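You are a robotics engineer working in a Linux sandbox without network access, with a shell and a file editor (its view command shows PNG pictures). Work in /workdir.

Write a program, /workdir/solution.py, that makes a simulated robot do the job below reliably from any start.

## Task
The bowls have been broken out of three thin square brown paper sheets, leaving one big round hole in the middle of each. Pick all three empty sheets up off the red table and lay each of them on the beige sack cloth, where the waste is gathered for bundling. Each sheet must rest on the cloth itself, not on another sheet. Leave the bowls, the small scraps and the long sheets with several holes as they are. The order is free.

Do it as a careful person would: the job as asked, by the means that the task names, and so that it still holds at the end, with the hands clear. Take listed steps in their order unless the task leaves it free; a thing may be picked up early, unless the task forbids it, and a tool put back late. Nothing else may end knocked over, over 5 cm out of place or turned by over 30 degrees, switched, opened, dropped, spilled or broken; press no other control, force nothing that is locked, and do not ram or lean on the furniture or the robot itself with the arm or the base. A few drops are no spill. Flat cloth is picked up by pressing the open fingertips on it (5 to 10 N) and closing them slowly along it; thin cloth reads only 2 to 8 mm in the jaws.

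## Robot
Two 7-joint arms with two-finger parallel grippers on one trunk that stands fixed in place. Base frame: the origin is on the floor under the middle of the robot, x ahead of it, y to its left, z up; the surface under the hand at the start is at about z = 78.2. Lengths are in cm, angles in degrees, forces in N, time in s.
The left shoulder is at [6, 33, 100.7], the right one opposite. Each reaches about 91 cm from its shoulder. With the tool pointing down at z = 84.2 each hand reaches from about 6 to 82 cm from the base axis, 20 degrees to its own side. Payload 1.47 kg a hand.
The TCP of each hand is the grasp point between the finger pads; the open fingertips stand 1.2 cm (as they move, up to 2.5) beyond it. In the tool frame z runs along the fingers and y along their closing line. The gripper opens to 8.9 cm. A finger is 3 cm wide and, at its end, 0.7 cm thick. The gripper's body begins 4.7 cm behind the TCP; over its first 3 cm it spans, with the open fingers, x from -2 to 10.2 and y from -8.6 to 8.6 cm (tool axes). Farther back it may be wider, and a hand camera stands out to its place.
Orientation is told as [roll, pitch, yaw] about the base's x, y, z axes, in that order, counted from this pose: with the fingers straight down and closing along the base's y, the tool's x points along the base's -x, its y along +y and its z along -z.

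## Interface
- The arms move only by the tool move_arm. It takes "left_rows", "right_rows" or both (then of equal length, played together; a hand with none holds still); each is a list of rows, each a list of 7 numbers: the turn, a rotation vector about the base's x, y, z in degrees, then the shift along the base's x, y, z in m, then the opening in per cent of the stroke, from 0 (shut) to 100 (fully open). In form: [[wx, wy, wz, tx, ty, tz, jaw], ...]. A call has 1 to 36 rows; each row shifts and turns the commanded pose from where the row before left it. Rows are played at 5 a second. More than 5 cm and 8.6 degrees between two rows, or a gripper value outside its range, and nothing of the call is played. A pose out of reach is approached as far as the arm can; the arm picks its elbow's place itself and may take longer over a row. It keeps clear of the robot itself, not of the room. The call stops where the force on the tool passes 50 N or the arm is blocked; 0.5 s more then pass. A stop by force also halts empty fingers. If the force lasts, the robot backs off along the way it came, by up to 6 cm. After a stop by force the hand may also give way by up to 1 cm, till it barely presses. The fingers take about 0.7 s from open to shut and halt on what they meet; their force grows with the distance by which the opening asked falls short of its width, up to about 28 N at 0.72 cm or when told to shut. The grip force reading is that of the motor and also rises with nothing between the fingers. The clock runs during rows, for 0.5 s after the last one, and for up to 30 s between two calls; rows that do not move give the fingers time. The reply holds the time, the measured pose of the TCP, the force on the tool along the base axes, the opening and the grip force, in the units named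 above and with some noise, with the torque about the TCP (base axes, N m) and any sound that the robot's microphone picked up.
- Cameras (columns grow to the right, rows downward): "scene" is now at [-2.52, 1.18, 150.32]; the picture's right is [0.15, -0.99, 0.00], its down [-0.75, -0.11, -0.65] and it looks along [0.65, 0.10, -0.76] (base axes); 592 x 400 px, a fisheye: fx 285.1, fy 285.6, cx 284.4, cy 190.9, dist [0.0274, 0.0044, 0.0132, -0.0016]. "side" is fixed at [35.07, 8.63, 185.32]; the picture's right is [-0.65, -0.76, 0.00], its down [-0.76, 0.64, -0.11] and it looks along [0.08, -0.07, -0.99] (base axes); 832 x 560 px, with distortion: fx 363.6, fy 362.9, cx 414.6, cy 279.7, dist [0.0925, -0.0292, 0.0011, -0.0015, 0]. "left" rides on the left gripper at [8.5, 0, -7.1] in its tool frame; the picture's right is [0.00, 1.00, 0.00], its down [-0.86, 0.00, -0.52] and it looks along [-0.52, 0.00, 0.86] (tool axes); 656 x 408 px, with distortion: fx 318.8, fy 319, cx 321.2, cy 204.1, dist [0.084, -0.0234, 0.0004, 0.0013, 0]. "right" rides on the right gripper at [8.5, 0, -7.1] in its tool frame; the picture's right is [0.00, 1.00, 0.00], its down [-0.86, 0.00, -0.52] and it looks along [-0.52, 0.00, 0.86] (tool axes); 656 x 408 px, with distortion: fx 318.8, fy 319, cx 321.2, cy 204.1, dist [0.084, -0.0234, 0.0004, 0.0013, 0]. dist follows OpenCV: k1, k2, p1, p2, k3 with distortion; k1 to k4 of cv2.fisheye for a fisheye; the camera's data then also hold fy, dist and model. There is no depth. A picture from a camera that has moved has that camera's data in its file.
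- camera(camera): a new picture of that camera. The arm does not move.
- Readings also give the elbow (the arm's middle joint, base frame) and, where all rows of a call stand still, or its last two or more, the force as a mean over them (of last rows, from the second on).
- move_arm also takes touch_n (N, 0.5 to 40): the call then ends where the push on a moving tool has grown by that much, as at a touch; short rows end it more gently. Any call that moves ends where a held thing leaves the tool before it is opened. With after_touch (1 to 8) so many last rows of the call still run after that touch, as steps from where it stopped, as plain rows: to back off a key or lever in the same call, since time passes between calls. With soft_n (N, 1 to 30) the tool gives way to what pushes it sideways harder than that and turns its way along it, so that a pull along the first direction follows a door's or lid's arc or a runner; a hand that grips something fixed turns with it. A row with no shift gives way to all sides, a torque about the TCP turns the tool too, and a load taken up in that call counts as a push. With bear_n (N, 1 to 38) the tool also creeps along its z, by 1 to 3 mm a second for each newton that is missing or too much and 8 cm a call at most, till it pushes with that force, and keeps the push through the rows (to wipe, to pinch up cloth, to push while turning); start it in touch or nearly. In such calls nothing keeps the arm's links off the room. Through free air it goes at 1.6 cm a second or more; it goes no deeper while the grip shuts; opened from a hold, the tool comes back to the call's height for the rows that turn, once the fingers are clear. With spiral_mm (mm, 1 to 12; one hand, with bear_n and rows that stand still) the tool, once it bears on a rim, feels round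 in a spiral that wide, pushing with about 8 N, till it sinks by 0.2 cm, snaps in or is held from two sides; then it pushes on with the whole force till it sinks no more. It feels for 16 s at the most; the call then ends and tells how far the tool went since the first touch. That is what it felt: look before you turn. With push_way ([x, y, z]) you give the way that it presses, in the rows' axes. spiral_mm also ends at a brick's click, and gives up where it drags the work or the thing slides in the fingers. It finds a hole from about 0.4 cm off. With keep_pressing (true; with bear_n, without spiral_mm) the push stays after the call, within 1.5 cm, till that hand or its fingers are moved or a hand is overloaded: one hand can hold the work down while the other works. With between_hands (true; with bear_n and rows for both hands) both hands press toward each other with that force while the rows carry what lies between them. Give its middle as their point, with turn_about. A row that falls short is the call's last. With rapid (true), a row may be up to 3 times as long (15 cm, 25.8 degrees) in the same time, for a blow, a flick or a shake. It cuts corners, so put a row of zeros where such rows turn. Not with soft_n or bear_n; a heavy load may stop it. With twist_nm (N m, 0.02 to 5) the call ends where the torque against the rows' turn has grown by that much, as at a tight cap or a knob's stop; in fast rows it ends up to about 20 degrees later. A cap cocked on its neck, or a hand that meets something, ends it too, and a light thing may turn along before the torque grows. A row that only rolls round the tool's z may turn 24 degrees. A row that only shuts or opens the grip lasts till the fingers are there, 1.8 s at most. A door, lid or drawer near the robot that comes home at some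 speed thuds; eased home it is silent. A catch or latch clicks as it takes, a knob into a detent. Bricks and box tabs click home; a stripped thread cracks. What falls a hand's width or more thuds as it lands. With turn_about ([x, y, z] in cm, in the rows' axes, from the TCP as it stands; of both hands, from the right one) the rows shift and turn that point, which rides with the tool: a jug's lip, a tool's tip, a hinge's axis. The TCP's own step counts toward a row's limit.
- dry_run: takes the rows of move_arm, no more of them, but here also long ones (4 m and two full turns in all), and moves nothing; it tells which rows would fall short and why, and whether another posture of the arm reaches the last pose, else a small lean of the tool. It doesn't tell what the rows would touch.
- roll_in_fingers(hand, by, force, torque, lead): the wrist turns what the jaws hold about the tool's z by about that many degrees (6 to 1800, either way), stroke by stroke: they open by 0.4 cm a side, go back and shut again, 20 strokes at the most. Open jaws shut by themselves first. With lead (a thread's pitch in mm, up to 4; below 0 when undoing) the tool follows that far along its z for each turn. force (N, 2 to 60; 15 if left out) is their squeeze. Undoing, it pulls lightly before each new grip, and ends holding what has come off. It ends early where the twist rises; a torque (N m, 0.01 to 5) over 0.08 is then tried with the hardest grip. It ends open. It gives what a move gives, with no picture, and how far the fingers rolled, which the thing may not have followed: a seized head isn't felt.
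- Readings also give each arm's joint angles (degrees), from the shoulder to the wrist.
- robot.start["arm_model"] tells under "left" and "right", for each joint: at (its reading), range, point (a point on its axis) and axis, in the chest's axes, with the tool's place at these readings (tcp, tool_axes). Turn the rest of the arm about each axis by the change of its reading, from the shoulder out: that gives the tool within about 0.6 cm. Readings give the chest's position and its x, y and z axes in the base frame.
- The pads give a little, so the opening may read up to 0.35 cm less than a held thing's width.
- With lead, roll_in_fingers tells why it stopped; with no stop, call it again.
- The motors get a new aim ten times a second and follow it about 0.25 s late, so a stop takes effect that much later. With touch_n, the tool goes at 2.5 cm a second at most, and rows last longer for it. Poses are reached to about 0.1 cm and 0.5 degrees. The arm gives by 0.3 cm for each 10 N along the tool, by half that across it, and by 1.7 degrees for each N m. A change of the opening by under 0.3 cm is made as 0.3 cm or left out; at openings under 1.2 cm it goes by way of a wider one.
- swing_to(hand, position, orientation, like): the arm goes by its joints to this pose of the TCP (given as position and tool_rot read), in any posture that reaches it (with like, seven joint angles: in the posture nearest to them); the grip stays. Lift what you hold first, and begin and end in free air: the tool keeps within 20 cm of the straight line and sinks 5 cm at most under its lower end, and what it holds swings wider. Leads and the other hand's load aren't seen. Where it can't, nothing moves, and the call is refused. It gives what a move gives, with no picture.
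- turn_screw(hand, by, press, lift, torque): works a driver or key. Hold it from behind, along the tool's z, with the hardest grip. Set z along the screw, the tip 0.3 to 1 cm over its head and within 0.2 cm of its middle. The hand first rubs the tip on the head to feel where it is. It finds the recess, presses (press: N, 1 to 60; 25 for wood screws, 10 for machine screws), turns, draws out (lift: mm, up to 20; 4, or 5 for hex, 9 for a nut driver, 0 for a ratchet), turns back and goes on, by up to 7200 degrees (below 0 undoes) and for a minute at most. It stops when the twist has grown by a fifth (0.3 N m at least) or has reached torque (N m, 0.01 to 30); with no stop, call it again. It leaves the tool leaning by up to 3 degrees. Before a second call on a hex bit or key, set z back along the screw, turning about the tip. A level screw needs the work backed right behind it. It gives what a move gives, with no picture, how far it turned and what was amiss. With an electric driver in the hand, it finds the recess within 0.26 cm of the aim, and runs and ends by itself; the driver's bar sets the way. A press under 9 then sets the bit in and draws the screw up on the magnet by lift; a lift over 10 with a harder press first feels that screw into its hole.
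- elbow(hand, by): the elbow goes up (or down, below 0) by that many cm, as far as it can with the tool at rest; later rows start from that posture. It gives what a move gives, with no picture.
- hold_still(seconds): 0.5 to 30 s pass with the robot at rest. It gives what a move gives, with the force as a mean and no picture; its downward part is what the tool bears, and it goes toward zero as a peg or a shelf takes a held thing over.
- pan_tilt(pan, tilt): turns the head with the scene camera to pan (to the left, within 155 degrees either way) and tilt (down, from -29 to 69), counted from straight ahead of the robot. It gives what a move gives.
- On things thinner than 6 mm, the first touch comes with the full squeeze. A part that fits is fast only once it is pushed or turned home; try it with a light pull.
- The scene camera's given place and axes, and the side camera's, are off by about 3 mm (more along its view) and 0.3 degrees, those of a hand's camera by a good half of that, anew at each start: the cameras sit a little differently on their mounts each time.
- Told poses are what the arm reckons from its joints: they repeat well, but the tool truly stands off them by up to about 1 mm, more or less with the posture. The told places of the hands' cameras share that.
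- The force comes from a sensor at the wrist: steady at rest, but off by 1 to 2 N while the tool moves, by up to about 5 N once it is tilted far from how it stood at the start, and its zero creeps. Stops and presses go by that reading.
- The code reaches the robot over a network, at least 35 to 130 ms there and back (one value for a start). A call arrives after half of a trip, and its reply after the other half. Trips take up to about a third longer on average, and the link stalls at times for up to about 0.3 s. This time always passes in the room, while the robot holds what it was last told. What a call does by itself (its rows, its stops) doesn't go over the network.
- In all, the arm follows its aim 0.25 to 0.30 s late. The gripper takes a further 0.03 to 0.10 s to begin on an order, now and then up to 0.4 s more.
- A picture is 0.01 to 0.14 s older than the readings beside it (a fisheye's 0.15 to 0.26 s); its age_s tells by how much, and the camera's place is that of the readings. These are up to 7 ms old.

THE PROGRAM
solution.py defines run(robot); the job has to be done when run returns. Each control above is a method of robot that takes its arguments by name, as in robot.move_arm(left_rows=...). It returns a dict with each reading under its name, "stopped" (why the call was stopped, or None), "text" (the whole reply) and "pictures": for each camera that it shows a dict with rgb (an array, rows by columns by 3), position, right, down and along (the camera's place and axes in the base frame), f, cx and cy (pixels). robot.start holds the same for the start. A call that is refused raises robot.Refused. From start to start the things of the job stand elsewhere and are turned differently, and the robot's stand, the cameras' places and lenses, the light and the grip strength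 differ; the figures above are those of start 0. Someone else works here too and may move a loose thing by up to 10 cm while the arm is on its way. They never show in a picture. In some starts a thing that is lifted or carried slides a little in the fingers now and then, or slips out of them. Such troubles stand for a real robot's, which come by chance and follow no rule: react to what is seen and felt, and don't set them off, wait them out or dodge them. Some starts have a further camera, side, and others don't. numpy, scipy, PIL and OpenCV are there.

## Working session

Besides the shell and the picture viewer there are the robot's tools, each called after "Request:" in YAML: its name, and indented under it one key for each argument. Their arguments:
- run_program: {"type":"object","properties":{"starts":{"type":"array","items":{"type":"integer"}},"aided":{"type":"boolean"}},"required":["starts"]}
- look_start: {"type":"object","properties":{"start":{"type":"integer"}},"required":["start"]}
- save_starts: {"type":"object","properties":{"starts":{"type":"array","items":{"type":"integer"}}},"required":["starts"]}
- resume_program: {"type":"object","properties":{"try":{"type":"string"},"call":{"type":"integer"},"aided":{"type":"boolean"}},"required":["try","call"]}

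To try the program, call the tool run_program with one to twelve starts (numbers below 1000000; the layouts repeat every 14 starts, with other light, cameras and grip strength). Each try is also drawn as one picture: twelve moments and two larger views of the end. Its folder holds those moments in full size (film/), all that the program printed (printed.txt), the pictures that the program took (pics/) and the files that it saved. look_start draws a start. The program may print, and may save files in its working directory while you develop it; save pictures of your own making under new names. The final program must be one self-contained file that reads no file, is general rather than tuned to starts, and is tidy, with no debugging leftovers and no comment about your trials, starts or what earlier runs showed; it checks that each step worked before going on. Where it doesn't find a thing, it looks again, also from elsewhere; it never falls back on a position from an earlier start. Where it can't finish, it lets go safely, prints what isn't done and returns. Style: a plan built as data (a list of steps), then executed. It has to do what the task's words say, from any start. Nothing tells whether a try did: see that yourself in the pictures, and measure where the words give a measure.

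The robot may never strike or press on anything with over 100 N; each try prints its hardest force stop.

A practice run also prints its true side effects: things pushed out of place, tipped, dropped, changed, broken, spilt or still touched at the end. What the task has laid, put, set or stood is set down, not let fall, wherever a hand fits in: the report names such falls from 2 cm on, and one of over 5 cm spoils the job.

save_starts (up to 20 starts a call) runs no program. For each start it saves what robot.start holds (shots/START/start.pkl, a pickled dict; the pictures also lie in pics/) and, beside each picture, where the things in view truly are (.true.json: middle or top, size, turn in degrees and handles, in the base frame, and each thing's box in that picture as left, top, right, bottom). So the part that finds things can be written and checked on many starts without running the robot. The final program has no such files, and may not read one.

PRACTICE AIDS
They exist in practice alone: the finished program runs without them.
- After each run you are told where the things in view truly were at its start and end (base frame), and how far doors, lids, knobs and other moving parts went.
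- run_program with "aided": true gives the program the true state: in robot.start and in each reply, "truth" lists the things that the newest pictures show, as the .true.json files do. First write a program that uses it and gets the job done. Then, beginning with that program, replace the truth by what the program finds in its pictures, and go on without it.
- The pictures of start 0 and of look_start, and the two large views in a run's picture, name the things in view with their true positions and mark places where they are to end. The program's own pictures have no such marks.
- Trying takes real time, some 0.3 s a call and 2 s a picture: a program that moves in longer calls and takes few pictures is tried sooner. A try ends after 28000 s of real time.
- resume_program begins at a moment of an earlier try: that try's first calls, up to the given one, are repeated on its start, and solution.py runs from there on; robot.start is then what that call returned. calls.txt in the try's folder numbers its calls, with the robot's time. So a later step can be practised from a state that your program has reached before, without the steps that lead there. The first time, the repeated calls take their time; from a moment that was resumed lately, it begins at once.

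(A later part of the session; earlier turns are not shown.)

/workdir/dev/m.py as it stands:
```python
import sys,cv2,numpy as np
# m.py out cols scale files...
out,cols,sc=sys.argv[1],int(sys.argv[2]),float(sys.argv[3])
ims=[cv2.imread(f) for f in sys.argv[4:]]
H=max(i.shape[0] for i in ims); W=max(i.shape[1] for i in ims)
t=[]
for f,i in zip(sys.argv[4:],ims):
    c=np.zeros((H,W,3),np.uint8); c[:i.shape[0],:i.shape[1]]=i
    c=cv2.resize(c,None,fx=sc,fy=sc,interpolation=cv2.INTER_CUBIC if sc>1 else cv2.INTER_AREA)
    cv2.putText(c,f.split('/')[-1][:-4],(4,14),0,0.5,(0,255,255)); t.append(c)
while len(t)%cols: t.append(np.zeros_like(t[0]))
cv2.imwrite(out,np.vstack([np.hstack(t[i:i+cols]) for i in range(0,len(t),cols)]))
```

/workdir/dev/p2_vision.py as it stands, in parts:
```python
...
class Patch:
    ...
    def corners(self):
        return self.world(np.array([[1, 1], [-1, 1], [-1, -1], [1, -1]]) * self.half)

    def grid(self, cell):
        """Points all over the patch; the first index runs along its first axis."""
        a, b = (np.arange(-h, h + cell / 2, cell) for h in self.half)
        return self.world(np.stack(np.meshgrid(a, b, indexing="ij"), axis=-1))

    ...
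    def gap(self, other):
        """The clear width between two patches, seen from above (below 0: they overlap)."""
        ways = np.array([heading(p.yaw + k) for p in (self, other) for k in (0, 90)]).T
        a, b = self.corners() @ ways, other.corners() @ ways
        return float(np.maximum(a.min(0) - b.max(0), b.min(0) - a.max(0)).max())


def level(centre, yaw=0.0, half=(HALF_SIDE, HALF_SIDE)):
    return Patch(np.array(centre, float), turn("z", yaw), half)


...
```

View /workdir/runs/029_start106/film.png

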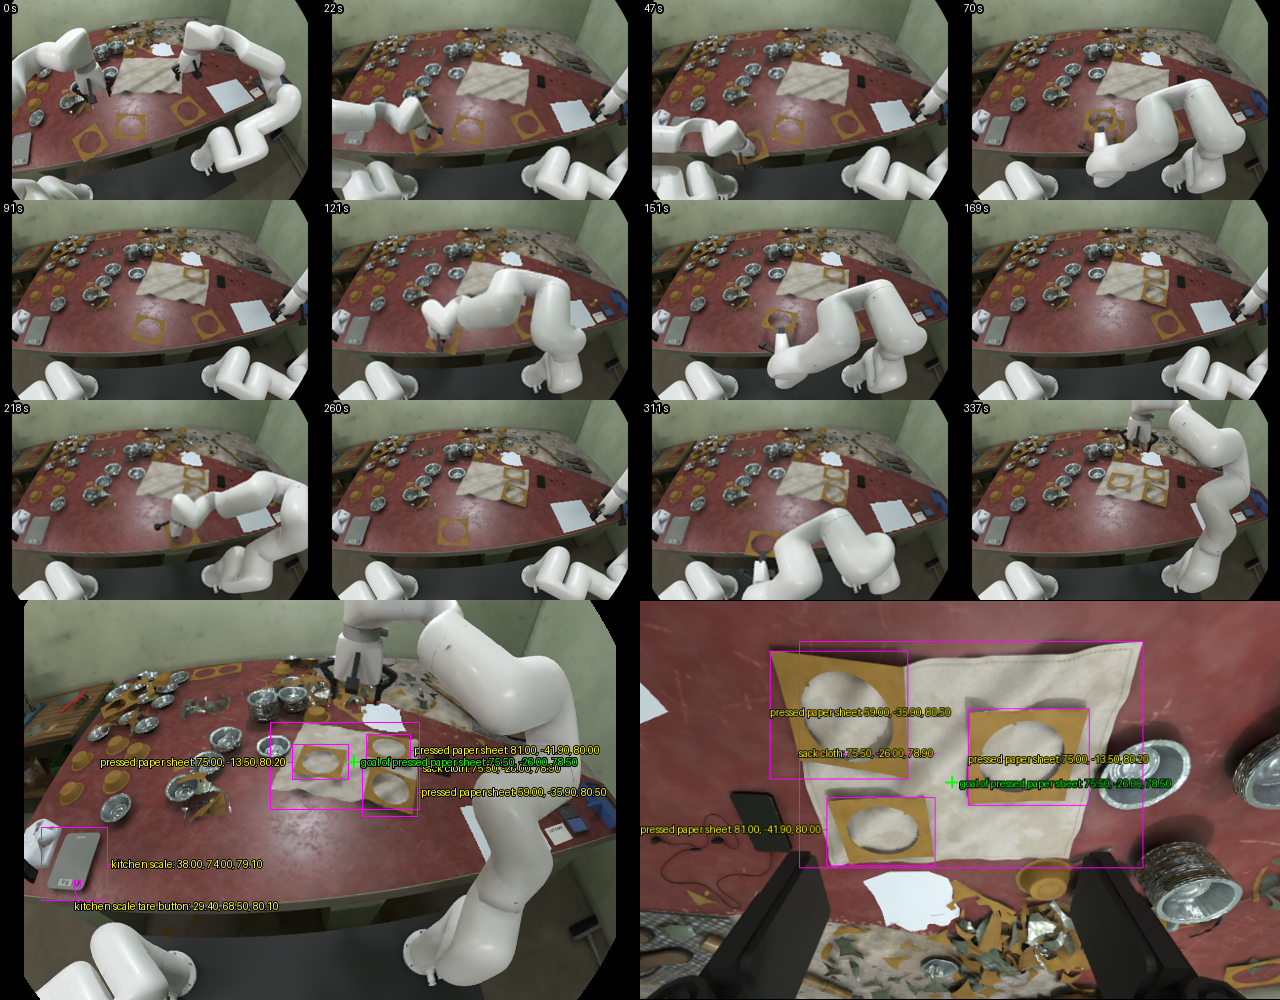

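```bash
cd /workdir/dev && cat > verify.py <<'EOF'
exec(open('p1_head.py').read()+open('p2_vision.py').read())
import sys
def check(name,sheets,corners):
    S=[level([x,y,80],w) for x,y,w in sheets]
    poly=np.array(corners,np.float32)
    gaps=[round(a.gap(b),1) for i,a in enumerate(S) for b in S[:i]]
    marg=[round(min(cv2.pointPolygonTest(poly,(float(c[0]),float(c[1])),True) for c in s.corners()),1) for s in S]
    share=[round(100*np.mean([cv2.pointPolygonTest(poly,(float(c[0]),float(c[1])),False)>=0 for c in s.grid(0.4).reshape(-1,3)])) for s in S]
    print(name,'gaps',gaps,'corner margins',marg,'% over cloth',share)
exec(open('ends.txt').read())
EOF
cat > ends.txt <<'EOF'
check(100,[(86.4,-46.9,72),(64.8,-39.8,-105),(81.0,-18.4,-110)],[(69.5,0.2),(53.7,-45.7),(91.3,-62.5),(107.7,-14.9)])
check(101,[(67.1,-34.2,-112),(87.3,-41.8,-106),(80.8,-13.8,-111)],[(69.4,5.1),(53.5,-40.7),(91.1,-57.6),(107.6,-9.9)])
check(102,[(64.7,-39.5,72),(86.5,-46.8,-104),(80.6,-18.2,-110)],[(69.4,0.1),(53.7,-45.4),(91.2,-62.5),(107.6,-14.9)])
check(103,[(80.8,-42.4,-110),(61.2,-34.2,162),(75.4,-13.0,160)],[(64.5,5.1),(48.7,-40.6),(86.3,-57.5),(102.6,-9.9)])
check(104,[(86.5,-41.3,-109),(64.7,-34.6,165),(80.5,-12.7,160)],[(69.4,5.1),(53.8,-40.4),(91.3,-57.5),(107.6,-9.9)])
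check(105,[(86.4,-46.9,-109),(65.6,-39.8,165),(81.3,-19.1,67)],[(69.5,0.1),(53.7,-45.4),(91.2,-62.5),(107.6,-14.9)])
check(106,[(81.0,-41.9,161),(59.0,-35.9,67),(75.0,-13.5,-19)],[(64.4,5.1),(48.7,-40.5),(86.2,-57.5),(102.7,-9.9)])
EOF
python3 verify.py; fs=""; for s in 100 101 102 103 104 105; do fs="$fs $(ls ../runs/029_start$s/pics/*_right.png | tail -1)"; done; python3 m.py v.png 3 0.75 $fs; grep -il "thud\|left the tool\|leaves" ../runs/029*/calls.txt; grep -h -v "swing_to$\|move_arm$\|camera$\|dry_run$\|pan_tilt$\|hold_still$" ../runs/029*/calls.txt | head
```

```text
100 gaps [4.7, 7.5, 7.3] corner margins [0.8, -0.8, 4.0] % over cloth [100, 98, 100]
101 gaps [3.1, 6.3, 6.8] corner margins [1.5, -0.5, 4.6] % over cloth [100, 99, 100]
102 gaps [4.8, 7.6, 7.9] corner margins [-0.5, 0.0, 3.9] % over cloth [97, 100, 100]
103 gaps [3.3, 8.2, 6.9] corner margins [1.1, 0.8, 3.8] % over cloth [100, 100, 100]
104 gaps [4.6, 7.3, 7.6] corner margins [1.0, -1.0, 3.5] % over cloth [100, 97, 100]
105 gaps [3.8, 6.4, 6.4] corner margins [0.8, -0.1, 4.5] % over cloth [100, 100, 100]
106 gaps [4.6, 7.3, 8.7] corner margins [1.2, -1.2, 4.3] % over cloth [100, 93, 100]
```

View /workdir/dev/v.png

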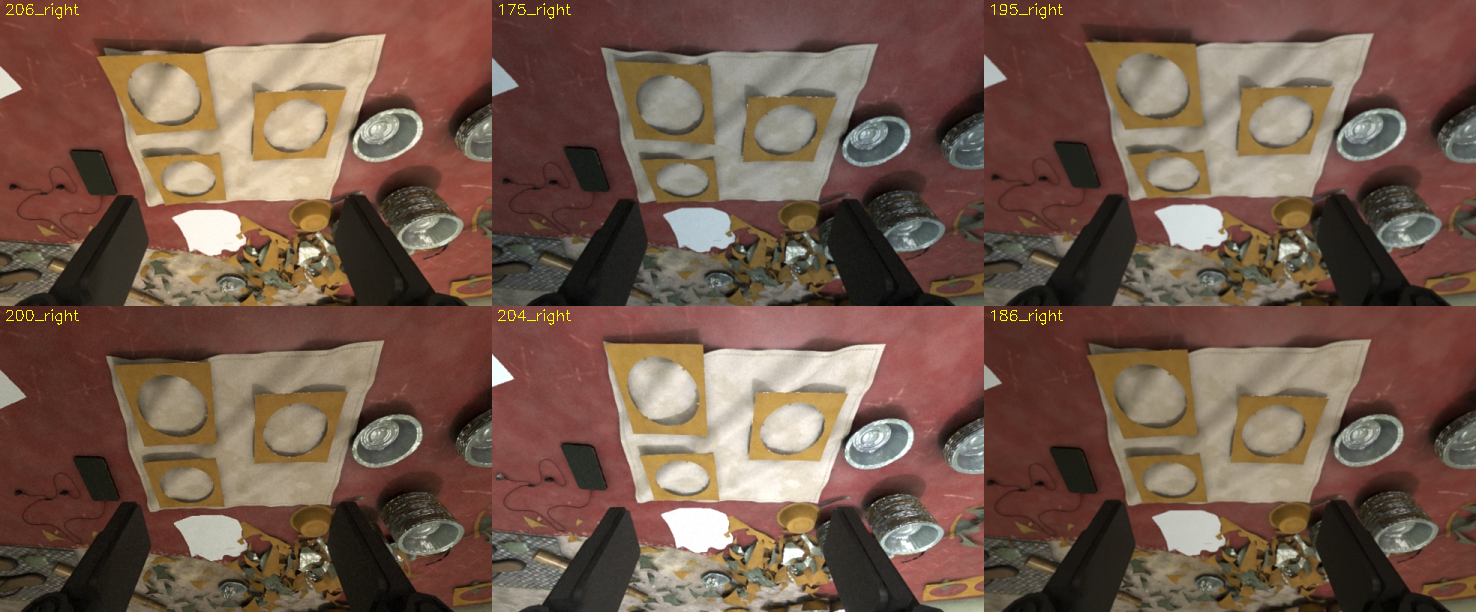

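Request:
run_program:
  starts: [107,108,109,110,111,112,113,2001,3456,77777,500123,918273]

```text
start 107: the program ran to its end; ended at 317 s after 154 calls; force stops 0; side effects: none; picture: runs/030_start107/film.png
truly, at the start (base frame, cm): pressed paper sheet middle [39.5, 17.0, 78.5], turned 91.0 degrees; sack cloth middle [80.7, -30.9, 79.0], its own corners [[69.3, 0.0, 78.3], [54.2, -44.8, 78.5], [91.3, -62.5, 79.4], [107.5, -14.9, 78.8]], 94% lying open; pressed paper sheet middle [39.5, -6.9, 78.4], turned -90.0 degrees; pressed paper sheet middle [36.6, -33.6, 78.5], turned 94.0 degrees; paper offcut middle [61.3, 16.8, 78.7], turned -89.0 degrees; paper offcut middle [64.6, 14.4, 78.5], turned -86.0 degrees; paper offcut middle [60.2, 22.3, 78.5], turned -90.0 degrees; paper offcut middle [65.1, 18.7, 78.7], turned -90.0 degrees; long paper trimming middle [63.6, 21.0, 79.2], its own corners [[56.8, 26.6, 79.0], [60.0, 22.0, 79.6], [71.0, 16.0, 78.5], [57.9, 27.5, 78.9]], 100% lying open; paper offcut middle [62.4, 23.0, 78.7], turned -90.0 degrees; paper offcut middle [63.4, 22.4, 78.9], turned -89.0 degrees; paper offcut middle [62.0, 26.6, 80.9], turned -99.0 degrees; paper offcut middle [70.4, 21.3, 80.6], turned -90.0 degrees; paper offcut middle [61.6, 27.9, 78.4], turned -90.0 degrees; long paper trimming middle [74.6, 27.7, 81.6], its own corners [[73.2, 34.4, 80.7], [70.4, 23.7, 81.7], [76.2, 22.4, 82.0], [75.9, 31.2, 81.4]], 100% lying open; foil paper bowl middle [70.9, 31.2, 79.9], turned -60.0 degrees
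truly, at the end (base frame, cm): pressed paper sheet middle [86.3, -46.8, 80.0], turned 73.0 degrees; sack cloth middle [80.5, -31.0, 78.9], its own corners [[69.4, 0.1, 78.3], [53.7, -45.5, 78.5], [91.3, -62.5, 79.0], [107.6, -14.9, 78.8]], 96% lying open; pressed paper sheet middle [65.1, -39.6, 80.5], turned -108.0 degrees; pressed paper sheet middle [80.3, -18.0, 80.2], turned 70.0 degrees; kitchen scale tare button middle [34.4, 63.5, 80.1], slid to -0.0 (shut 0.0, open 0.2); kitchen scale middle [43.0, 69.0, 79.1], turned -90.0 degrees
truly, parts that move: kitchen scale tare button slides from 0 (shut) to 2 (open) mm: -0 at the start, -0 to -0 on the way, -0 at the end
All three sheets lie on the cloth, side by side.

start 108: the program ran to its end; ended at 334 s after 173 calls; force stops 0; side effects: none; picture: runs/030_start108/film.png
truly, at the start (base frame, cm): pressed paper sheet middle [33.9, 34.1, 78.5], turned -123.0 degrees; sack cloth middle [75.7, -25.9, 79.0], its own corners [[64.3, 5.0, 78.3], [49.2, -39.8, 78.5], [86.3, -57.5, 79.4], [102.5, -9.9, 78.8]], 94% lying open; pressed paper sheet middle [38.9, 4.2, 78.4], turned 179.0 degrees; pressed paper sheet middle [39.1, -34.7, 78.5], turned -177.0 degrees; paper offcut middle [56.3, 21.8, 78.7], turned -89.0 degrees; paper offcut middle [59.6, 19.4, 78.5], turned -86.0 degrees; paper offcut middle [55.2, 27.3, 78.5], turned -90.0 degrees; paper offcut middle [60.1, 23.7, 78.7], turned -90.0 degrees; long paper trimming middle [58.6, 26.0, 79.2], its own corners [[51.8, 31.6, 79.0], [55.0, 27.0, 79.6], [66.0, 21.0, 78.5], [52.9, 32.5, 78.9]], 100% lying open; paper offcut middle [57.4, 28.0, 78.7], turned -90.0 degrees; paper offcut middle [58.4, 27.4, 78.9], turned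 -89.0 degrees; paper offcut middle [57.0, 31.6, 80.9], turned -99.0 degrees; paper offcut middle [65.4, 26.3, 80.6], turned -90.0 degrees; paper offcut middle [56.6, 32.9, 78.4], turned -90.0 degrees
truly, at the end (base frame, cm): pressed paper sheet middle [62.5, -30.3, 80.6], turned 159.0 degrees; sack cloth middle [75.5, -26.0, 78.8], its own corners [[64.4, 5.1, 78.3], [48.6, -40.7, 78.5], [86.2, -57.6, 78.9], [102.6, -9.9, 78.8]], 96% lying open; pressed paper sheet middle [81.3, -41.8, 79.9], turned 166.0 degrees; pressed paper sheet middle [74.5, -12.2, 80.3], turned 161.0 degrees; kitchen scale tare button middle [29.4, 68.5, 80.1], slid to -0.0 (shut 0.0, open 0.2); kitchen scale middle [38.0, 74.0, 79.1], turned -90.0 degrees
truly, parts that move: kitchen scale tare button slides from 0 (shut) to 2 (open) mm: -0 at the start, -0 to -0 on the way, -0 at the end
Looking again: the sheet has moved
All three sheets lie on the cloth, side by side.

start 109: the program ran to its end; ended at 301 s after 154 calls; force stops 0; side effects: none; picture: runs/030_start109/film.png
truly, at the start (base frame, cm): pressed paper sheet middle [37.4, 37.6, 78.5], turned -16.0 degrees; sack cloth middle [80.7, -25.9, 79.0], its own corners [[69.3, 5.1, 78.3], [54.2, -39.8, 78.5], [91.3, -57.5, 79.4], [107.5, -9.9, 78.8]], 94% lying open; pressed paper sheet middle [39.0, 4.4, 78.4], turned 147.0 degrees; pressed paper sheet middle [41.0, -35.1, 78.5], turned -116.0 degrees; paper offcut middle [61.3, 21.8, 78.7], turned -89.0 degrees; paper offcut middle [64.6, 19.5, 78.5], turned -86.0 degrees; paper offcut middle [65.1, 23.7, 78.7], turned -90.0 degrees; long paper trimming middle [63.6, 26.0, 79.2], its own corners [[56.8, 31.6, 79.0], [60.0, 27.0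, 79.6], [71.0, 21.0, 78.5], [57.9, 32.5, 78.9]], 100% lying open; paper offcut middle [60.2, 27.3, 78.5], turned -90.0 degrees; paper offcut middle [63.4, 27.4, 78.9], turned -89.0 degrees; paper offcut middle [62.3, 28.0, 78.7], turned -90.0 degrees; paper offcut middle [62.0, 31.6, 80.9], turned -99.0 degrees; paper offcut middle [70.4, 26.3, 80.6], turned -90.0 degrees; paper offcut middle [61.6, 32.9, 78.4], turned -90.0 degrees; long paper trimming middle [74.6, 32.7, 81.6], its own corners [[73.1, 39.4, 80.7], [70.4, 28.7, 81.7], [76.2, 27.4, 82.0], [75.9, 36.3, 81.4]], 100% lying open; foil paper bowl middle [70.9, 36.2, 79.9], turned -60.0 degrees
truly, at the end (base frame, cm): pressed paper sheet middle [64.0, -34.7, 80.6], turned -17.0 degrees; sack cloth middle [80.5, -26.0, 78.9], its own corners [[69.4, 5.1, 78.3], [53.8, -40.5, 78.5], [91.3, -57.5, 79.2], [107.6, -9.9, 78.8]], 95% lying open; pressed paper sheet middle [87.5, -40.3, 80.0], turned 80.0 degrees; pressed paper sheet middle [79.6, -13.2, 80.3], turned -108.0 degrees; kitchen scale tare button middle [34.4, 68.5, 80.1], slid to -0.0 (shut 0.0, open 0.2); kitchen scale middle [43.0, 74.0, 79.1], turned -90.0 degrees
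truly, parts that move: kitchen scale tare button slides from 0 (shut) to 2 (open) mm: -0 at the start, -0 to -0 on the way, -0 at the end
All three sheets lie on the cloth, side by side.

start 110: the program ran to its end; ended at 330 s after 162 calls; force stops 0; side effects: none; picture: runs/030_start110/film.png
truly, at the start (base frame, cm): pressed paper sheet middle [41.3, 24.5, 78.5], turned 14.0 degrees; sack cloth middle [80.7, -30.9, 79.0], its own corners [[69.3, 0.1, 78.3], [54.2, -44.8, 78.5], [91.3, -62.5, 79.4], [107.5, -14.9, 78.8]], 94% lying open; pressed paper sheet middle [41.0, -12.9, 78.4], turned 25.0 degrees; pressed paper sheet middle [37.8, -50.3, 78.5], turned -106.0 degrees; paper offcut middle [61.3, 16.8, 78.7], turned -89.0 degrees; paper offcut middle [64.6, 14.5, 78.5], turned -86.0 degrees; paper offcut middle [65.1, 18.7, 78.7], turned -90.0 degrees; long paper trimming middle [63.6, 21.0, 79.2], its own corners [[56.8, 26.6, 79.0], [60.0, 22.0, 79.6], [71.0, 16.0, 78.5], [57.9, 27.5, 78.9]], 100% lying open; paper offcut middle [60.2, 22.3, 78.5], turned -90.0 degrees; paper offcut middle [63.4, 22.4, 78.9], turned -89.0 degrees; paper offcut middle [62.3, 23.0, 78.7], turned -90.0 degrees; paper offcut middle [62.0, 26.6, 80.9], turned -99.0 degrees; paper offcut middle [70.4, 21.3, 80.6], turned -90.0 degrees; paper offcut middle [61.6, 27.9, 78.4], turned -90.0 degrees
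truly, at the end (base frame, cm): pressed paper sheet middle [86.0, -46.5, 80.0], turned -18.0 degrees; sack cloth middle [80.6, -30.9, 78.9], its own corners [[69.5, 0.2, 78.3], [53.7, -45.5, 78.5], [91.3, -62.5, 79.0], [107.8, -14.9, 78.8]], 96% lying open; pressed paper sheet middle [65.0, -39.5, 80.5], turned -16.0 degrees; pressed paper sheet middle [79.6, -17.7, 80.2], turned -109.0 degrees; kitchen scale middle [43.0, 69.0, 79.1], turned -90.0 degrees
truly, parts that move: kitchen scale tare button slides from 0 (shut) to 2 (open) mm: -0 at the start, -0 to -0 on the way, -0 at the end
All three sheets lie on the cloth, side by side.

start 111: the program ran to its end; ended at 274 s after 139 calls; force stops 0; side effects: none; picture: runs/030_start111/film.png
truly, at the start (base frame, cm): pressed paper sheet middle [35.5, 29.2, 78.5], turned 103.0 degrees; sack cloth middle [75.7, -30.9, 79.0], its own corners [[64.3, 0.0, 78.3], [49.2, -44.8, 78.5], [86.3, -62.5, 79.4], [102.5, -14.9, 78.8]], 94% lying open; pressed paper sheet middle [33.7, 3.0, 78.4], turned 123.0 degrees; pressed paper sheet middle [32.3, -32.2, 78.5], turned 75.0 degrees; paper offcut middle [56.3, 16.8, 78.7], turned -89.0 degrees; paper offcut middle [59.6, 14.4, 78.5], turned -86.0 degrees; paper offcut middle [55.2, 22.3, 78.5], turned -90.0 degrees; paper offcut middle [60.1, 18.7, 78.7], turned -90.0 degrees; long paper trimming middle [58.6, 21.0, 79.2], its own corners [[51.8, 26.6, 79.0], [55.0, 22.0, 79.6], [66.0, 16.0, 78.5], [52.9, 27.5, 78.9]], 100% lying open; paper offcut middle [57.4, 23.0, 78.7], turned -90.0 degrees; paper offcut middle [58.4, 22.4, 78.9], turned -89.0 degrees; paper offcut middle [57.0, 26.6, 80.9], turned -99.0 degrees; paper offcut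 middle [65.4, 21.3, 80.6], turned -90.0 degrees; paper offcut middle [56.6, 27.9, 78.4], turned -90.0 degrees; long paper trimming middle [69.6, 27.7, 81.6], its own corners [[68.2, 34.4, 80.7], [65.4, 23.7, 81.7], [71.2, 22.4, 82.0], [70.9, 31.2, 81.4]], 100% lying open; foil paper bowl middle [65.9, 31.2, 79.9], turned -60.0 degrees
truly, at the end (base frame, cm): pressed paper sheet middle [60.7, -40.5, 80.4], turned 70.0 degrees; sack cloth middle [75.5, -31.0, 78.8], its own corners [[64.5, 0.1, 78.3], [48.6, -45.8, 78.5], [86.2, -62.5, 79.1], [102.7, -14.9, 78.8]], 96% lying open; pressed paper sheet middle [82.2, -47.3, 79.8], turned 73.0 degrees; pressed paper sheet middle [76.5, -18.3, 79.9], turned 72.0 degrees; kitchen scale tare button middle [29.4, 63.5, 80.1], slid to -0.0 (shut 0.0, open 0.2); kitchen scale middle [38.0, 69.0, 79.1], turned -90.0 degrees
truly, parts that move: kitchen scale tare button slides from 0 (shut) to 2 (open) mm: -0 at the start, -0 to -0 on the way, -0 at the end
All three sheets lie on the cloth, side by side.

start 112: the program ran to its end; ended at 309 s after 164 calls; force stops 0; side effects: none; picture: runs/030_start112/film.png
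truly, at the start (base frame, cm): pressed paper sheet middle [36.5, 29.0, 78.5], turned -10.0 degrees; sack cloth middle [80.7, -20.9, 79.0], its own corners [[69.3, 10.0, 78.3], [54.2, -34.8, 78.5], [91.3, -52.5, 79.4], [107.5, -4.9, 78.8]], 94% lying open; pressed paper sheet middle [37.7, 7.7, 78.4], turned -177.0 degrees; pressed paper sheet middle [40.8, -17.6, 78.5], turned 107.0 degrees; paper offcut middle [61.3, 26.8, 78.7], turned -89.0 degrees; paper offcut middle [64.6, 24.4, 78.5], turned -86.0 degrees; paper offcut middle [60.2, 32.3, 78.5], turned -90.0 degrees; long paper trimming middle [63.6, 31.0, 79.2], its own corners [[56.8, 36.6, 79.0], [60.0, 32.0, 79.6], [71.0, 26.0, 78.5], [57.9, 37.5, 78.9]], 100% lying open; paper offcut middle [65.1, 28.7, 78.7], turned -90.0 degrees; paper offcut middle [62.4, 33.0, 78.7], turned -90.0 degrees; paper offcut middle [63.4, 32.4, 78.9], turned -89.0 degrees; paper offcut middle [62.0, 36.6, 80.9], turned -99.0 degrees
truly, at the end (base frame, cm): pressed paper sheet middle [65.1, -30.5, 80.5], turned -16.0 degrees; sack cloth middle [80.6, -21.0, 78.8], its own corners [[69.5, 10.1, 78.3], [53.7, -35.5, 78.5], [91.3, -52.5, 79.0], [107.7, -4.9, 78.8]], 96% lying open; pressed paper sheet middle [86.5, -36.9, 80.0], turned 162.0 degrees; pressed paper sheet middle [80.6, -8.4, 80.2], turned 70.0 degrees; kitchen scale tare button middle [34.4, 73.5, 80.1], slid to -0.0 (shut 0.0, open 0.2); kitchen scale middle [43.0, 79.0, 79.1], turned -90.0 degrees
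truly, parts that move: kitchen scale tare button slides from 0 (shut) to 2 (open) mm: -0 at the start, -0 to -0 on the way, -0 at the end
Looking again: the sheet has moved
All three sheets lie on the cloth, side by side.

start 113: the program ran to its end; ended at 344 s after 182 calls; force stops 0; side effects: none; picture: runs/030_start113/film.png
truly, at the start (base frame, cm): pressed paper sheet middle [33.8, 31.7, 78.5], turned 104.0 degrees; sack cloth middle [75.7, -25.9, 79.0], its own corners [[64.3, 5.0, 78.3], [49.2, -39.8, 78.5], [86.3, -57.5, 79.4], [102.5, -9.9, 78.8]], 94% lying open; pressed paper sheet middle [33.0, 2.6, 78.4], turned -79.0 degrees; pressed paper sheet middle [35.4, -47.0, 78.5], turned -60.0 degrees; paper offcut middle [56.3, 21.8, 78.7], turned -89.0 degrees; paper offcut middle [59.6, 19.4, 78.5], turned -86.0 degrees; paper offcut middle [60.1, 23.7, 78.7], turned -90.0 degrees; paper offcut middle [55.2, 27.3, 78.5], turned -90.0 degrees; long paper trimming middle [58.6, 26.0, 79.2], its own corners [[51.8, 31.6, 79.0], [55.0, 27.0, 79.6], [66.0, 21.0, 78.5], [52.9, 32.5, 78.9]], 100% lying open; paper offcut middle [58.4, 27.4, 78.9], turned -89.0 degrees; paper offcut middle [57.4, 28.0, 78.7], turned -90.0 degrees; paper offcut middle [57.0, 31.6, 80.9], turned -99.0 degrees; paper offcut middle [65.4, 26.3, 80.6], turned -90.0 degrees; paper offcut middle [56.6, 32.9, 78.4], turned -90.0 degrees
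truly, at the end (base frame, cm): pressed paper sheet middle [61.3, -34.9, 80.5], turned 73.0 degrees; sack cloth middle [75.5, -26.0, 78.8], its own corners [[64.6, 5.2, 78.3], [48.6, -40.5, 78.5], [86.2, -57.5, 79.0], [102.7, -9.9, 78.8]], 96% lying open; pressed paper sheet middle [82.0, -41.9, 79.9], turned -107.0 degrees; pressed paper sheet middle [75.6, -13.4, 80.1], turned -110.0 degrees; kitchen scale tare button middle [29.4, 68.5, 80.1], slid to -0.0 (shut 0.0, open 0.2); kitchen scale middle [38.0, 74.0, 79.1], turned -90.0 degrees
truly, parts that move: kitchen scale tare button slides from 0 (shut) to 2 (open) mm: -0 at the start, -0 to -0 on the way, -0 at the end
Looking again: the sheet has moved
All three sheets lie on the cloth, side by side.

start 2001: the program ran to its end; ended at 309 s after 162 calls; force stops 0; side effects: none; picture: runs/030_start2001/film.png
truly, at the start (base frame, cm): pressed paper sheet middle [35.5, 29.2, 78.5], turned 103.0 degrees; sack cloth middle [75.7, -30.9, 79.0], its own corners [[64.3, 0.0, 78.3], [49.2, -44.8, 78.5], [86.3, -62.5, 79.4], [102.5, -14.9, 78.8]], 94% lying open; pressed paper sheet middle [33.7, 3.0, 78.4], turned 123.0 degrees; pressed paper sheet middle [32.3, -32.2, 78.5], turned 75.0 degrees; paper offcut middle [56.3, 16.8, 78.7], turned -89.0 degrees; paper offcut middle [59.6, 14.4, 78.5], turned -86.0 degrees; paper offcut middle [55.2, 22.3, 78.5], turned -90.0 degrees; paper offcut middle [60.1, 18.7, 78.7], turned -90.0 degrees; long paper trimming middle [58.6, 21.0, 79.2], its own corners [[51.8, 26.6, 79.0], [55.0, 22.0, 79.6], [66.0, 16.0, 78.5], [52.9, 27.5, 78.9]], 100% lying open; paper offcut middle [57.4, 23.0, 78.7], turned -90.0 degrees; paper offcut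 middle [58.4, 22.4, 78.9], turned -89.0 degrees; paper offcut middle [57.0, 26.6, 80.9], turned -99.0 degrees; paper offcut middle [65.4, 21.3, 80.6], turned -90.0 degrees; paper offcut middle [56.6, 27.9, 78.4], turned -90.0 degrees; long paper trimming middle [69.6, 27.7, 81.6], its own corners [[68.2, 34.4, 80.7], [65.4, 23.7, 81.7], [71.2, 22.4, 82.0], [70.9, 31.2, 81.4]], 100% lying open; foil paper bowl middle [65.9, 31.2, 79.9], turned -60.0 degrees
truly, at the end (base frame, cm): pressed paper sheet middle [59.5, -39.0, 80.6], turned 72.0 degrees; sack cloth middle [75.6, -30.9, 78.9], its own corners [[64.4, 0.1, 78.3], [48.8, -45.3, 78.5], [86.2, -62.5, 79.1], [102.6, -14.9, 78.8]], 95% lying open; pressed paper sheet middle [81.2, -46.3, 80.1], turned 72.0 degrees; pressed paper sheet middle [75.0, -18.0, 80.4], turned 72.0 degrees; kitchen scale tare button middle [29.4, 63.5, 80.1], slid to -0.0 (shut 0.0, open 0.2); kitchen scale middle [38.0, 69.0, 79.1], turned -90.0 degrees
truly, parts that move: kitchen scale tare button slides from 0 (shut) to 2 (open) mm: -0 at the start, -0 to -0 on the way, -0 at the end
Looking again: the sheet has moved
All three sheets lie on the cloth, side by side.

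start 3456: the program ran to its end; ended at 327 s after 160 calls; force stops 0; side effects: none; picture: runs/030_start3456/film.png
truly, at the start (base frame, cm): pressed paper sheet middle [41.3, 24.5, 78.5], turned 14.0 degrees; sack cloth middle [80.7, -30.9, 79.0], its own corners [[69.3, 0.0, 78.3], [54.2, -44.8, 78.5], [91.3, -62.5, 79.4], [107.5, -14.9, 78.8]], 94% lying open; pressed paper sheet middle [41.0, -12.9, 78.4], turned 25.0 degrees; pressed paper sheet middle [37.7, -50.3, 78.5], turned -107.0 degrees; paper offcut middle [61.3, 16.8, 78.7], turned -89.0 degrees; paper offcut middle [64.6, 14.4, 78.5], turned -86.0 degrees; paper offcut middle [60.2, 22.3, 78.5], turned -90.0 degrees; paper offcut middle [65.1, 18.7, 78.7], turned -90.0 degrees; long paper trimming middle [63.6, 21.0, 79.2], its own corners [[56.8, 26.6, 79.0], [60.0, 22.0, 79.6], [71.0, 16.0, 78.5], [57.9, 27.5, 78.9]], 100% lying open; paper offcut middle [62.4, 23.0, 78.7], turned -90.0 degrees; paper offcut middle [63.4, 22.4, 78.9], turned -89.0 degrees; paper offcut middle [62.0, 26.6, 80.9], turned -99.0 degrees
truly, at the end (base frame, cm): pressed paper sheet middle [86.5, -46.5, 80.0], turned -18.0 degrees; sack cloth middle [80.6, -31.0, 78.8], its own corners [[69.5, 0.1, 78.3], [53.7, -45.6, 78.5], [91.3, -62.5, 79.1], [107.7, -14.9, 78.8]], 96% lying open; pressed paper sheet middle [65.2, -39.4, 80.5], turned -17.0 degrees; pressed paper sheet middle [80.1, -17.9, 80.1], turned -109.0 degrees; kitchen scale tare button middle [34.4, 63.5, 80.1], slid to -0.0 (shut 0.0, open 0.2); kitchen scale middle [43.0, 69.0, 79.1], turned -90.0 degrees
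truly, parts that move: kitchen scale tare button slides from 0 (shut) to 2 (open) mm: -0 at the start, -0 to -0 on the way, -0 at the end
All three sheets lie on the cloth, side by side.

start 77777: the program ran to its end; ended at 321 s after 156 calls; force stops 0; side effects: none; picture: runs/030_start77777/film.png
truly, at the start (base frame, cm): pressed paper sheet middle [37.8, 30.3, 78.5], turned -31.0 degrees; sack cloth middle [80.7, -30.9, 79.0], its own corners [[69.3, 0.0, 78.3], [54.2, -44.8, 78.5], [91.3, -62.5, 79.4], [107.5, -14.9, 78.8]], 94% lying open; pressed paper sheet middle [38.7, -10.1, 78.4], turned -152.0 degrees; pressed paper sheet middle [42.8, -42.8, 78.5], turned 78.0 degrees; paper offcut middle [61.3, 16.8, 78.7], turned -89.0 degrees; paper offcut middle [64.6, 14.4, 78.5], turned -86.0 degrees; paper offcut middle [60.2, 22.3, 78.5], turned -90.0 degrees; paper offcut middle [65.1, 18.7, 78.7], turned -90.0 degrees; long paper trimming middle [63.6, 21.0, 79.2], its own corners [[56.8, 26.6, 79.0], [60.0, 22.0, 79.6], [71.0, 16.0, 78.5], [57.9, 27.5, 78.9]], 100% lying open; paper offcut middle [62.4, 23.0, 78.7], turned -90.0 degrees; paper offcut middle [63.4, 22.4, 78.9], turned -89.0 degrees; paper offcut middle [62.0, 26.6, 80.9], turned -99.0 degrees; paper offcut middle [70.4, 21.3, 80.6], turned -90.0 degrees; paper offcut middle [61.6, 27.9, 78.4], turned -90.0 degrees; long paper trimming middle [74.6, 27.7, 81.6], its own corners [[73.2, 34.4, 80.7], [70.4, 23.7, 81.7], [76.2, 22.4, 82.0], [75.9, 31.2, 81.4]], 100% lying open; foil paper bowl middle [70.9, 31.2, 79.9], turned -60.0 degrees
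truly, at the end (base frame, cm): pressed paper sheet middle [86.3, -46.7, 80.0], turned -109.0 degrees; sack cloth middle [80.5, -31.0, 78.9], its own corners [[69.5, 0.1, 78.3], [53.7, -45.5, 78.5], [91.3, -62.5, 79.1], [107.6, -14.9, 78.8]], 96% lying open; pressed paper sheet middle [65.8, -38.8, 80.5], turned 162.0 degrees; pressed paper sheet middle [81.1, -18.1, 80.2], turned 72.0 degrees; kitchen scale tare button middle [34.4, 63.5, 80.1], slid to -0.0 (shut 0.0, open 0.2); kitchen scale middle [43.0, 69.0, 79.1], turned -90.0 degrees
truly, parts that move: kitchen scale tare button slides from 0 (shut) to 2 (open) mm: -0 at the start, -0 to -0 on the way, -0 at the end
All three sheets lie on the cloth, side by side.

start 500123: the program ran to its end; ended at 325 s after 172 calls; force stops 0; side effects: none; picture: runs/030_start500123/film.png
truly, at the start (base frame, cm): pressed paper sheet middle [33.8, 31.7, 78.5], turned 104.0 degrees; sack cloth middle [75.7, -25.9, 79.0], its own corners [[64.3, 5.0, 78.3], [49.2, -39.8, 78.5], [86.3, -57.5, 79.4], [102.5, -9.9, 78.8]], 94% lying open; pressed paper sheet middle [33.0, 2.6, 78.4], turned -79.0 degrees; pressed paper sheet middle [35.4, -47.0, 78.5], turned -60.0 degrees; paper offcut middle [59.6, 19.4, 78.5], turned -86.0 degrees; paper offcut middle [56.3, 21.8, 78.7], turned -89.0 degrees; paper offcut middle [60.1, 23.7, 78.7], turned -90.0 degrees; long paper trimming middle [58.6, 26.0, 79.2], its own corners [[51.8, 31.6, 79.0], [55.0, 27.0, 79.6], [66.0, 21.0, 78.5], [52.9, 32.5, 78.9]], 100% lying open; paper offcut middle [58.4, 27.4, 78.9], turned -89.0 degrees; paper offcut middle [55.2, 27.3, 78.5], turned -90.0 degrees; paper offcut middle [65.4, 26.3, 80.6],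 turned -90.0 degrees; paper offcut middle [57.4, 28.0, 78.7], turned -90.0 degrees; paper offcut middle [57.0, 31.6, 80.9], turned -99.0 degrees; paper offcut middle [56.6, 32.9, 78.4], turned -90.0 degrees; long paper trimming middle [69.6, 32.7, 81.6], its own corners [[68.2, 39.4, 80.7], [65.4, 28.7, 81.7], [71.2, 27.4, 82.0], [70.9, 36.2, 81.4]], 100% lying open; paper offcut middle [72.7, 32.7, 81.7], turned -93.0 degrees
truly, at the end (base frame, cm): pressed paper sheet middle [61.6, -34.2, 80.3], turned 71.0 degrees; sack cloth middle [75.4, -25.9, 78.8], its own corners [[64.6, 5.3, 78.3], [48.2, -40.6, 78.5], [85.9, -57.5, 78.9], [102.7, -10.0, 78.8]], 96% lying open; pressed paper sheet middle [81.7, -41.1, 79.7], turned -108.0 degrees; pressed paper sheet middle [75.9, -13.7, 80.0], turned -111.0 degrees; kitchen scale middle [38.0, 74.0, 79.1], turned -90.0 degrees
All three sheets lie on the cloth, side by side.

start 918273: the program ran to its end; ended at 276 s after 137 calls; force stops 0; side effects: none; picture: runs/030_start918273/film.png
truly, at the start (base frame, cm): pressed paper sheet middle [35.5, 29.2, 78.5], turned 103.0 degrees; sack cloth middle [75.7, -30.9, 79.0], its own corners [[64.3, 0.1, 78.3], [49.2, -44.8, 78.5], [86.3, -62.5, 79.4], [102.5, -14.9, 78.8]], 94% lying open; pressed paper sheet middle [33.6, 3.0, 78.4], turned 123.0 degrees; pressed paper sheet middle [32.3, -32.2, 78.5], turned 75.0 degrees; paper offcut middle [56.3, 16.8, 78.7], turned -89.0 degrees; paper offcut middle [55.2, 22.3, 78.5], turned -90.0 degrees; long paper trimming middle [58.6, 21.0, 79.2], its own corners [[51.8, 26.6, 79.0], [55.0, 22.0, 79.6], [66.0, 16.0, 78.5], [52.9, 27.5, 78.9]], 100% lying open; paper offcut middle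 [59.6, 14.5, 78.5], turned -86.0 degrees; paper offcut middle [60.1, 18.7, 78.7], turned -90.0 degrees; paper offcut middle [57.3, 23.0, 78.7], turned -90.0 degrees; paper offcut middle [58.4, 22.4, 78.9], turned -89.0 degrees; paper offcut middle [57.0, 26.6, 80.9], turned -99.0 degrees; paper offcut middle [65.4, 21.3, 80.6], turned -90.0 degrees; paper offcut middle [56.6, 27.9, 78.4], turned -90.0 degrees; long paper trimming middle [69.6, 27.7, 81.6], its own corners [[68.1, 34.4, 80.7], [65.4, 23.7, 81.7], [71.2, 22.4, 82.0], [70.9, 31.3, 81.4]], 100% lying open; foil paper bowl middle [65.9, 31.2, 79.9], turned -60.0 degrees
truly, at the end (base frame, cm): pressed paper sheet middle [62.1, -38.9, 80.4], turned 71.0 degrees; sack cloth middle [75.5, -31.0, 78.8], its own corners [[64.5, 0.1, 78.3], [48.6, -45.7, 78.5], [86.2, -62.5, 78.9], [102.7, -14.9, 78.8]], 96% lying open; pressed paper sheet middle [81.8, -46.4, 79.9], turned 73.0 degrees; pressed paper sheet middle [76.4, -17.6, 80.0], turned 74.0 degrees; kitchen scale middle [38.0, 69.0, 79.1], turned -90.0 degrees
truly, parts that move: kitchen scale tare button slides from 0 (shut) to 2 (open) mm: -0 at the start, -0 to -0 on the way, -0 at the end
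All three sheets lie on the cloth, side by side.
```

```bash
cd /workdir/dev && cat > ends.txt <<'EOF'
check(107,[(86.3,-46.8,73),(65.1,-39.6,-108),(80.3,-18.0,70)],[(69.4,0.1),(53.7,-45.5),(91.3,-62.5),(107.6,-14.9)])
check(108,[(62.5,-30.3,159),(81.3,-41.8,166),(74.5,-12.2,161)],[(64.4,5.1),(48.6,-40.7),(86.2,-57.6),(102.6,-9.9)])
check(109,[(64.0,-34.7,-17),(87.5,-40.3,80),(79.6,-13.2,-108)],[(69.4,5.1),(53.8,-40.5),(91.3,-57.5),(107.6,-9.9)])
check(110,[(86.0,-46.5,-18),(65.0,-39.5,-16),(79.6,-17.7,-109)],[(69.5,0.2),(53.7,-45.5),(91.3,-62.5),(107.8,-14.9)])
check(111,[(60.7,-40.5,70),(82.2,-47.3,73),(76.5,-18.3,72)],[(64.5,0.1),(48.6,-45.8),(86.2,-62.5),(102.7,-14.9)])
check(112,[(65.1,-30.5,-16),(86.5,-36.9,162),(80.6,-8.4,70)],[(69.5,10.1),(53.7,-35.5),(91.3,-52.5),(107.7,-4.9)])
check(113,[(61.3,-34.9,73),(82.0,-41.9,-107),(75.6,-13.4,-110)],[(64.6,5.2),(48.6,-40.5),(86.2,-57.5),(102.7,-9.9)])
check(2001,[(59.5,-39.0,72),(81.2,-46.3,72),(75.0,-18.0,72)],[(64.4,0.1),(48.8,-45.3),(86.2,-62.5),(102.6,-14.9)])
check(3456,[(86.5,-46.5,-18),(65.2,-39.4,-17),(80.1,-17.9,-109)],[(69.5,0.1),(53.7,-45.6),(91.3,-62.5),(107.7,-14.9)])
check(77777,[(86.3,-46.7,-109),(65.8,-38.8,162),(81.1,-18.1,72)],[(69.5,0.1),(53.7,-45.5),(91.3,-62.5),(107.6,-14.9)])
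check(500123,[(61.6,-34.2,71),(81.7,-41.1,-108),(75.9,-13.7,-111)],[(64.6,5.3),(48.2,-40.6),(85.9,-57.5),(102.7,-10.0)])
check(918273,[(62.1,-38.9,71),(81.8,-46.4,73),(76.4,-17.6,74)],[(64.5,0.1),(48.6,-45.7),(86.2,-62.5),(102.7,-14.9)])
EOF
python3 verify.py; fs=""; for s in 107 108 109 110 111 112 113 2001 3456 77777 500123 918273; do fs="$fs $(ls ../runs/030_start$s/pics/*_right.png | tail -1)"; done; python3 m.py v.png 4 0.55 $fs
```

```text
107 gaps [4.6, 7.7, 7.6] corner margins [0.7, -0.1, 3.8] % over cloth [100, 99, 100]
108 gaps [3.1, 3.3, 8.7] corner margins [0.7, 0.2, 3.2] % over cloth [100, 100, 100]
109 gaps [5.5, 7.5, 6.6] corner margins [-1.3, -0.9, 4.0] % over cloth [93, 99, 100]
110 gaps [4.2, 7.7, 7.3] corner margins [1.3, -0.5, 3.8] % over cloth [100, 98, 100]
111 gaps [4.5, 8.4, 8.3] corner margins [0.4, -0.4, 3.4] % over cloth [100, 99, 100]
112 gaps [4.4, 7.9, 7.4] corner margins [-0.7, 0.7, 4.1] % over cloth [99, 100, 100]
113 gaps [4.2, 7.0, 7.3] corner margins [0.5, -0.0, 4.2] % over cloth [100, 100, 100]
2001 gaps [5.3, 7.2, 7.4] corner margins [-0.9, 1.1, 3.7] % over cloth [95, 100, 100]
3456 gaps [4.7, 7.5, 7.3] corner margins [0.8, -0.3, 3.7] % over cloth [100, 99, 100]
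77777 gaps [4.2, 7.8, 6.8] corner margins [1.0, 0.3, 3.4] % over cloth [100, 100, 100]
500123 gaps [3.5, 6.4, 6.2] corner margins [1.6, 0.4, 4.5] % over cloth [100, 100, 100]
918273 gaps [3.2, 6.7, 8.4] corner margins [1.7, 0.3, 2.5] % over cloth [100, 100, 100]
```

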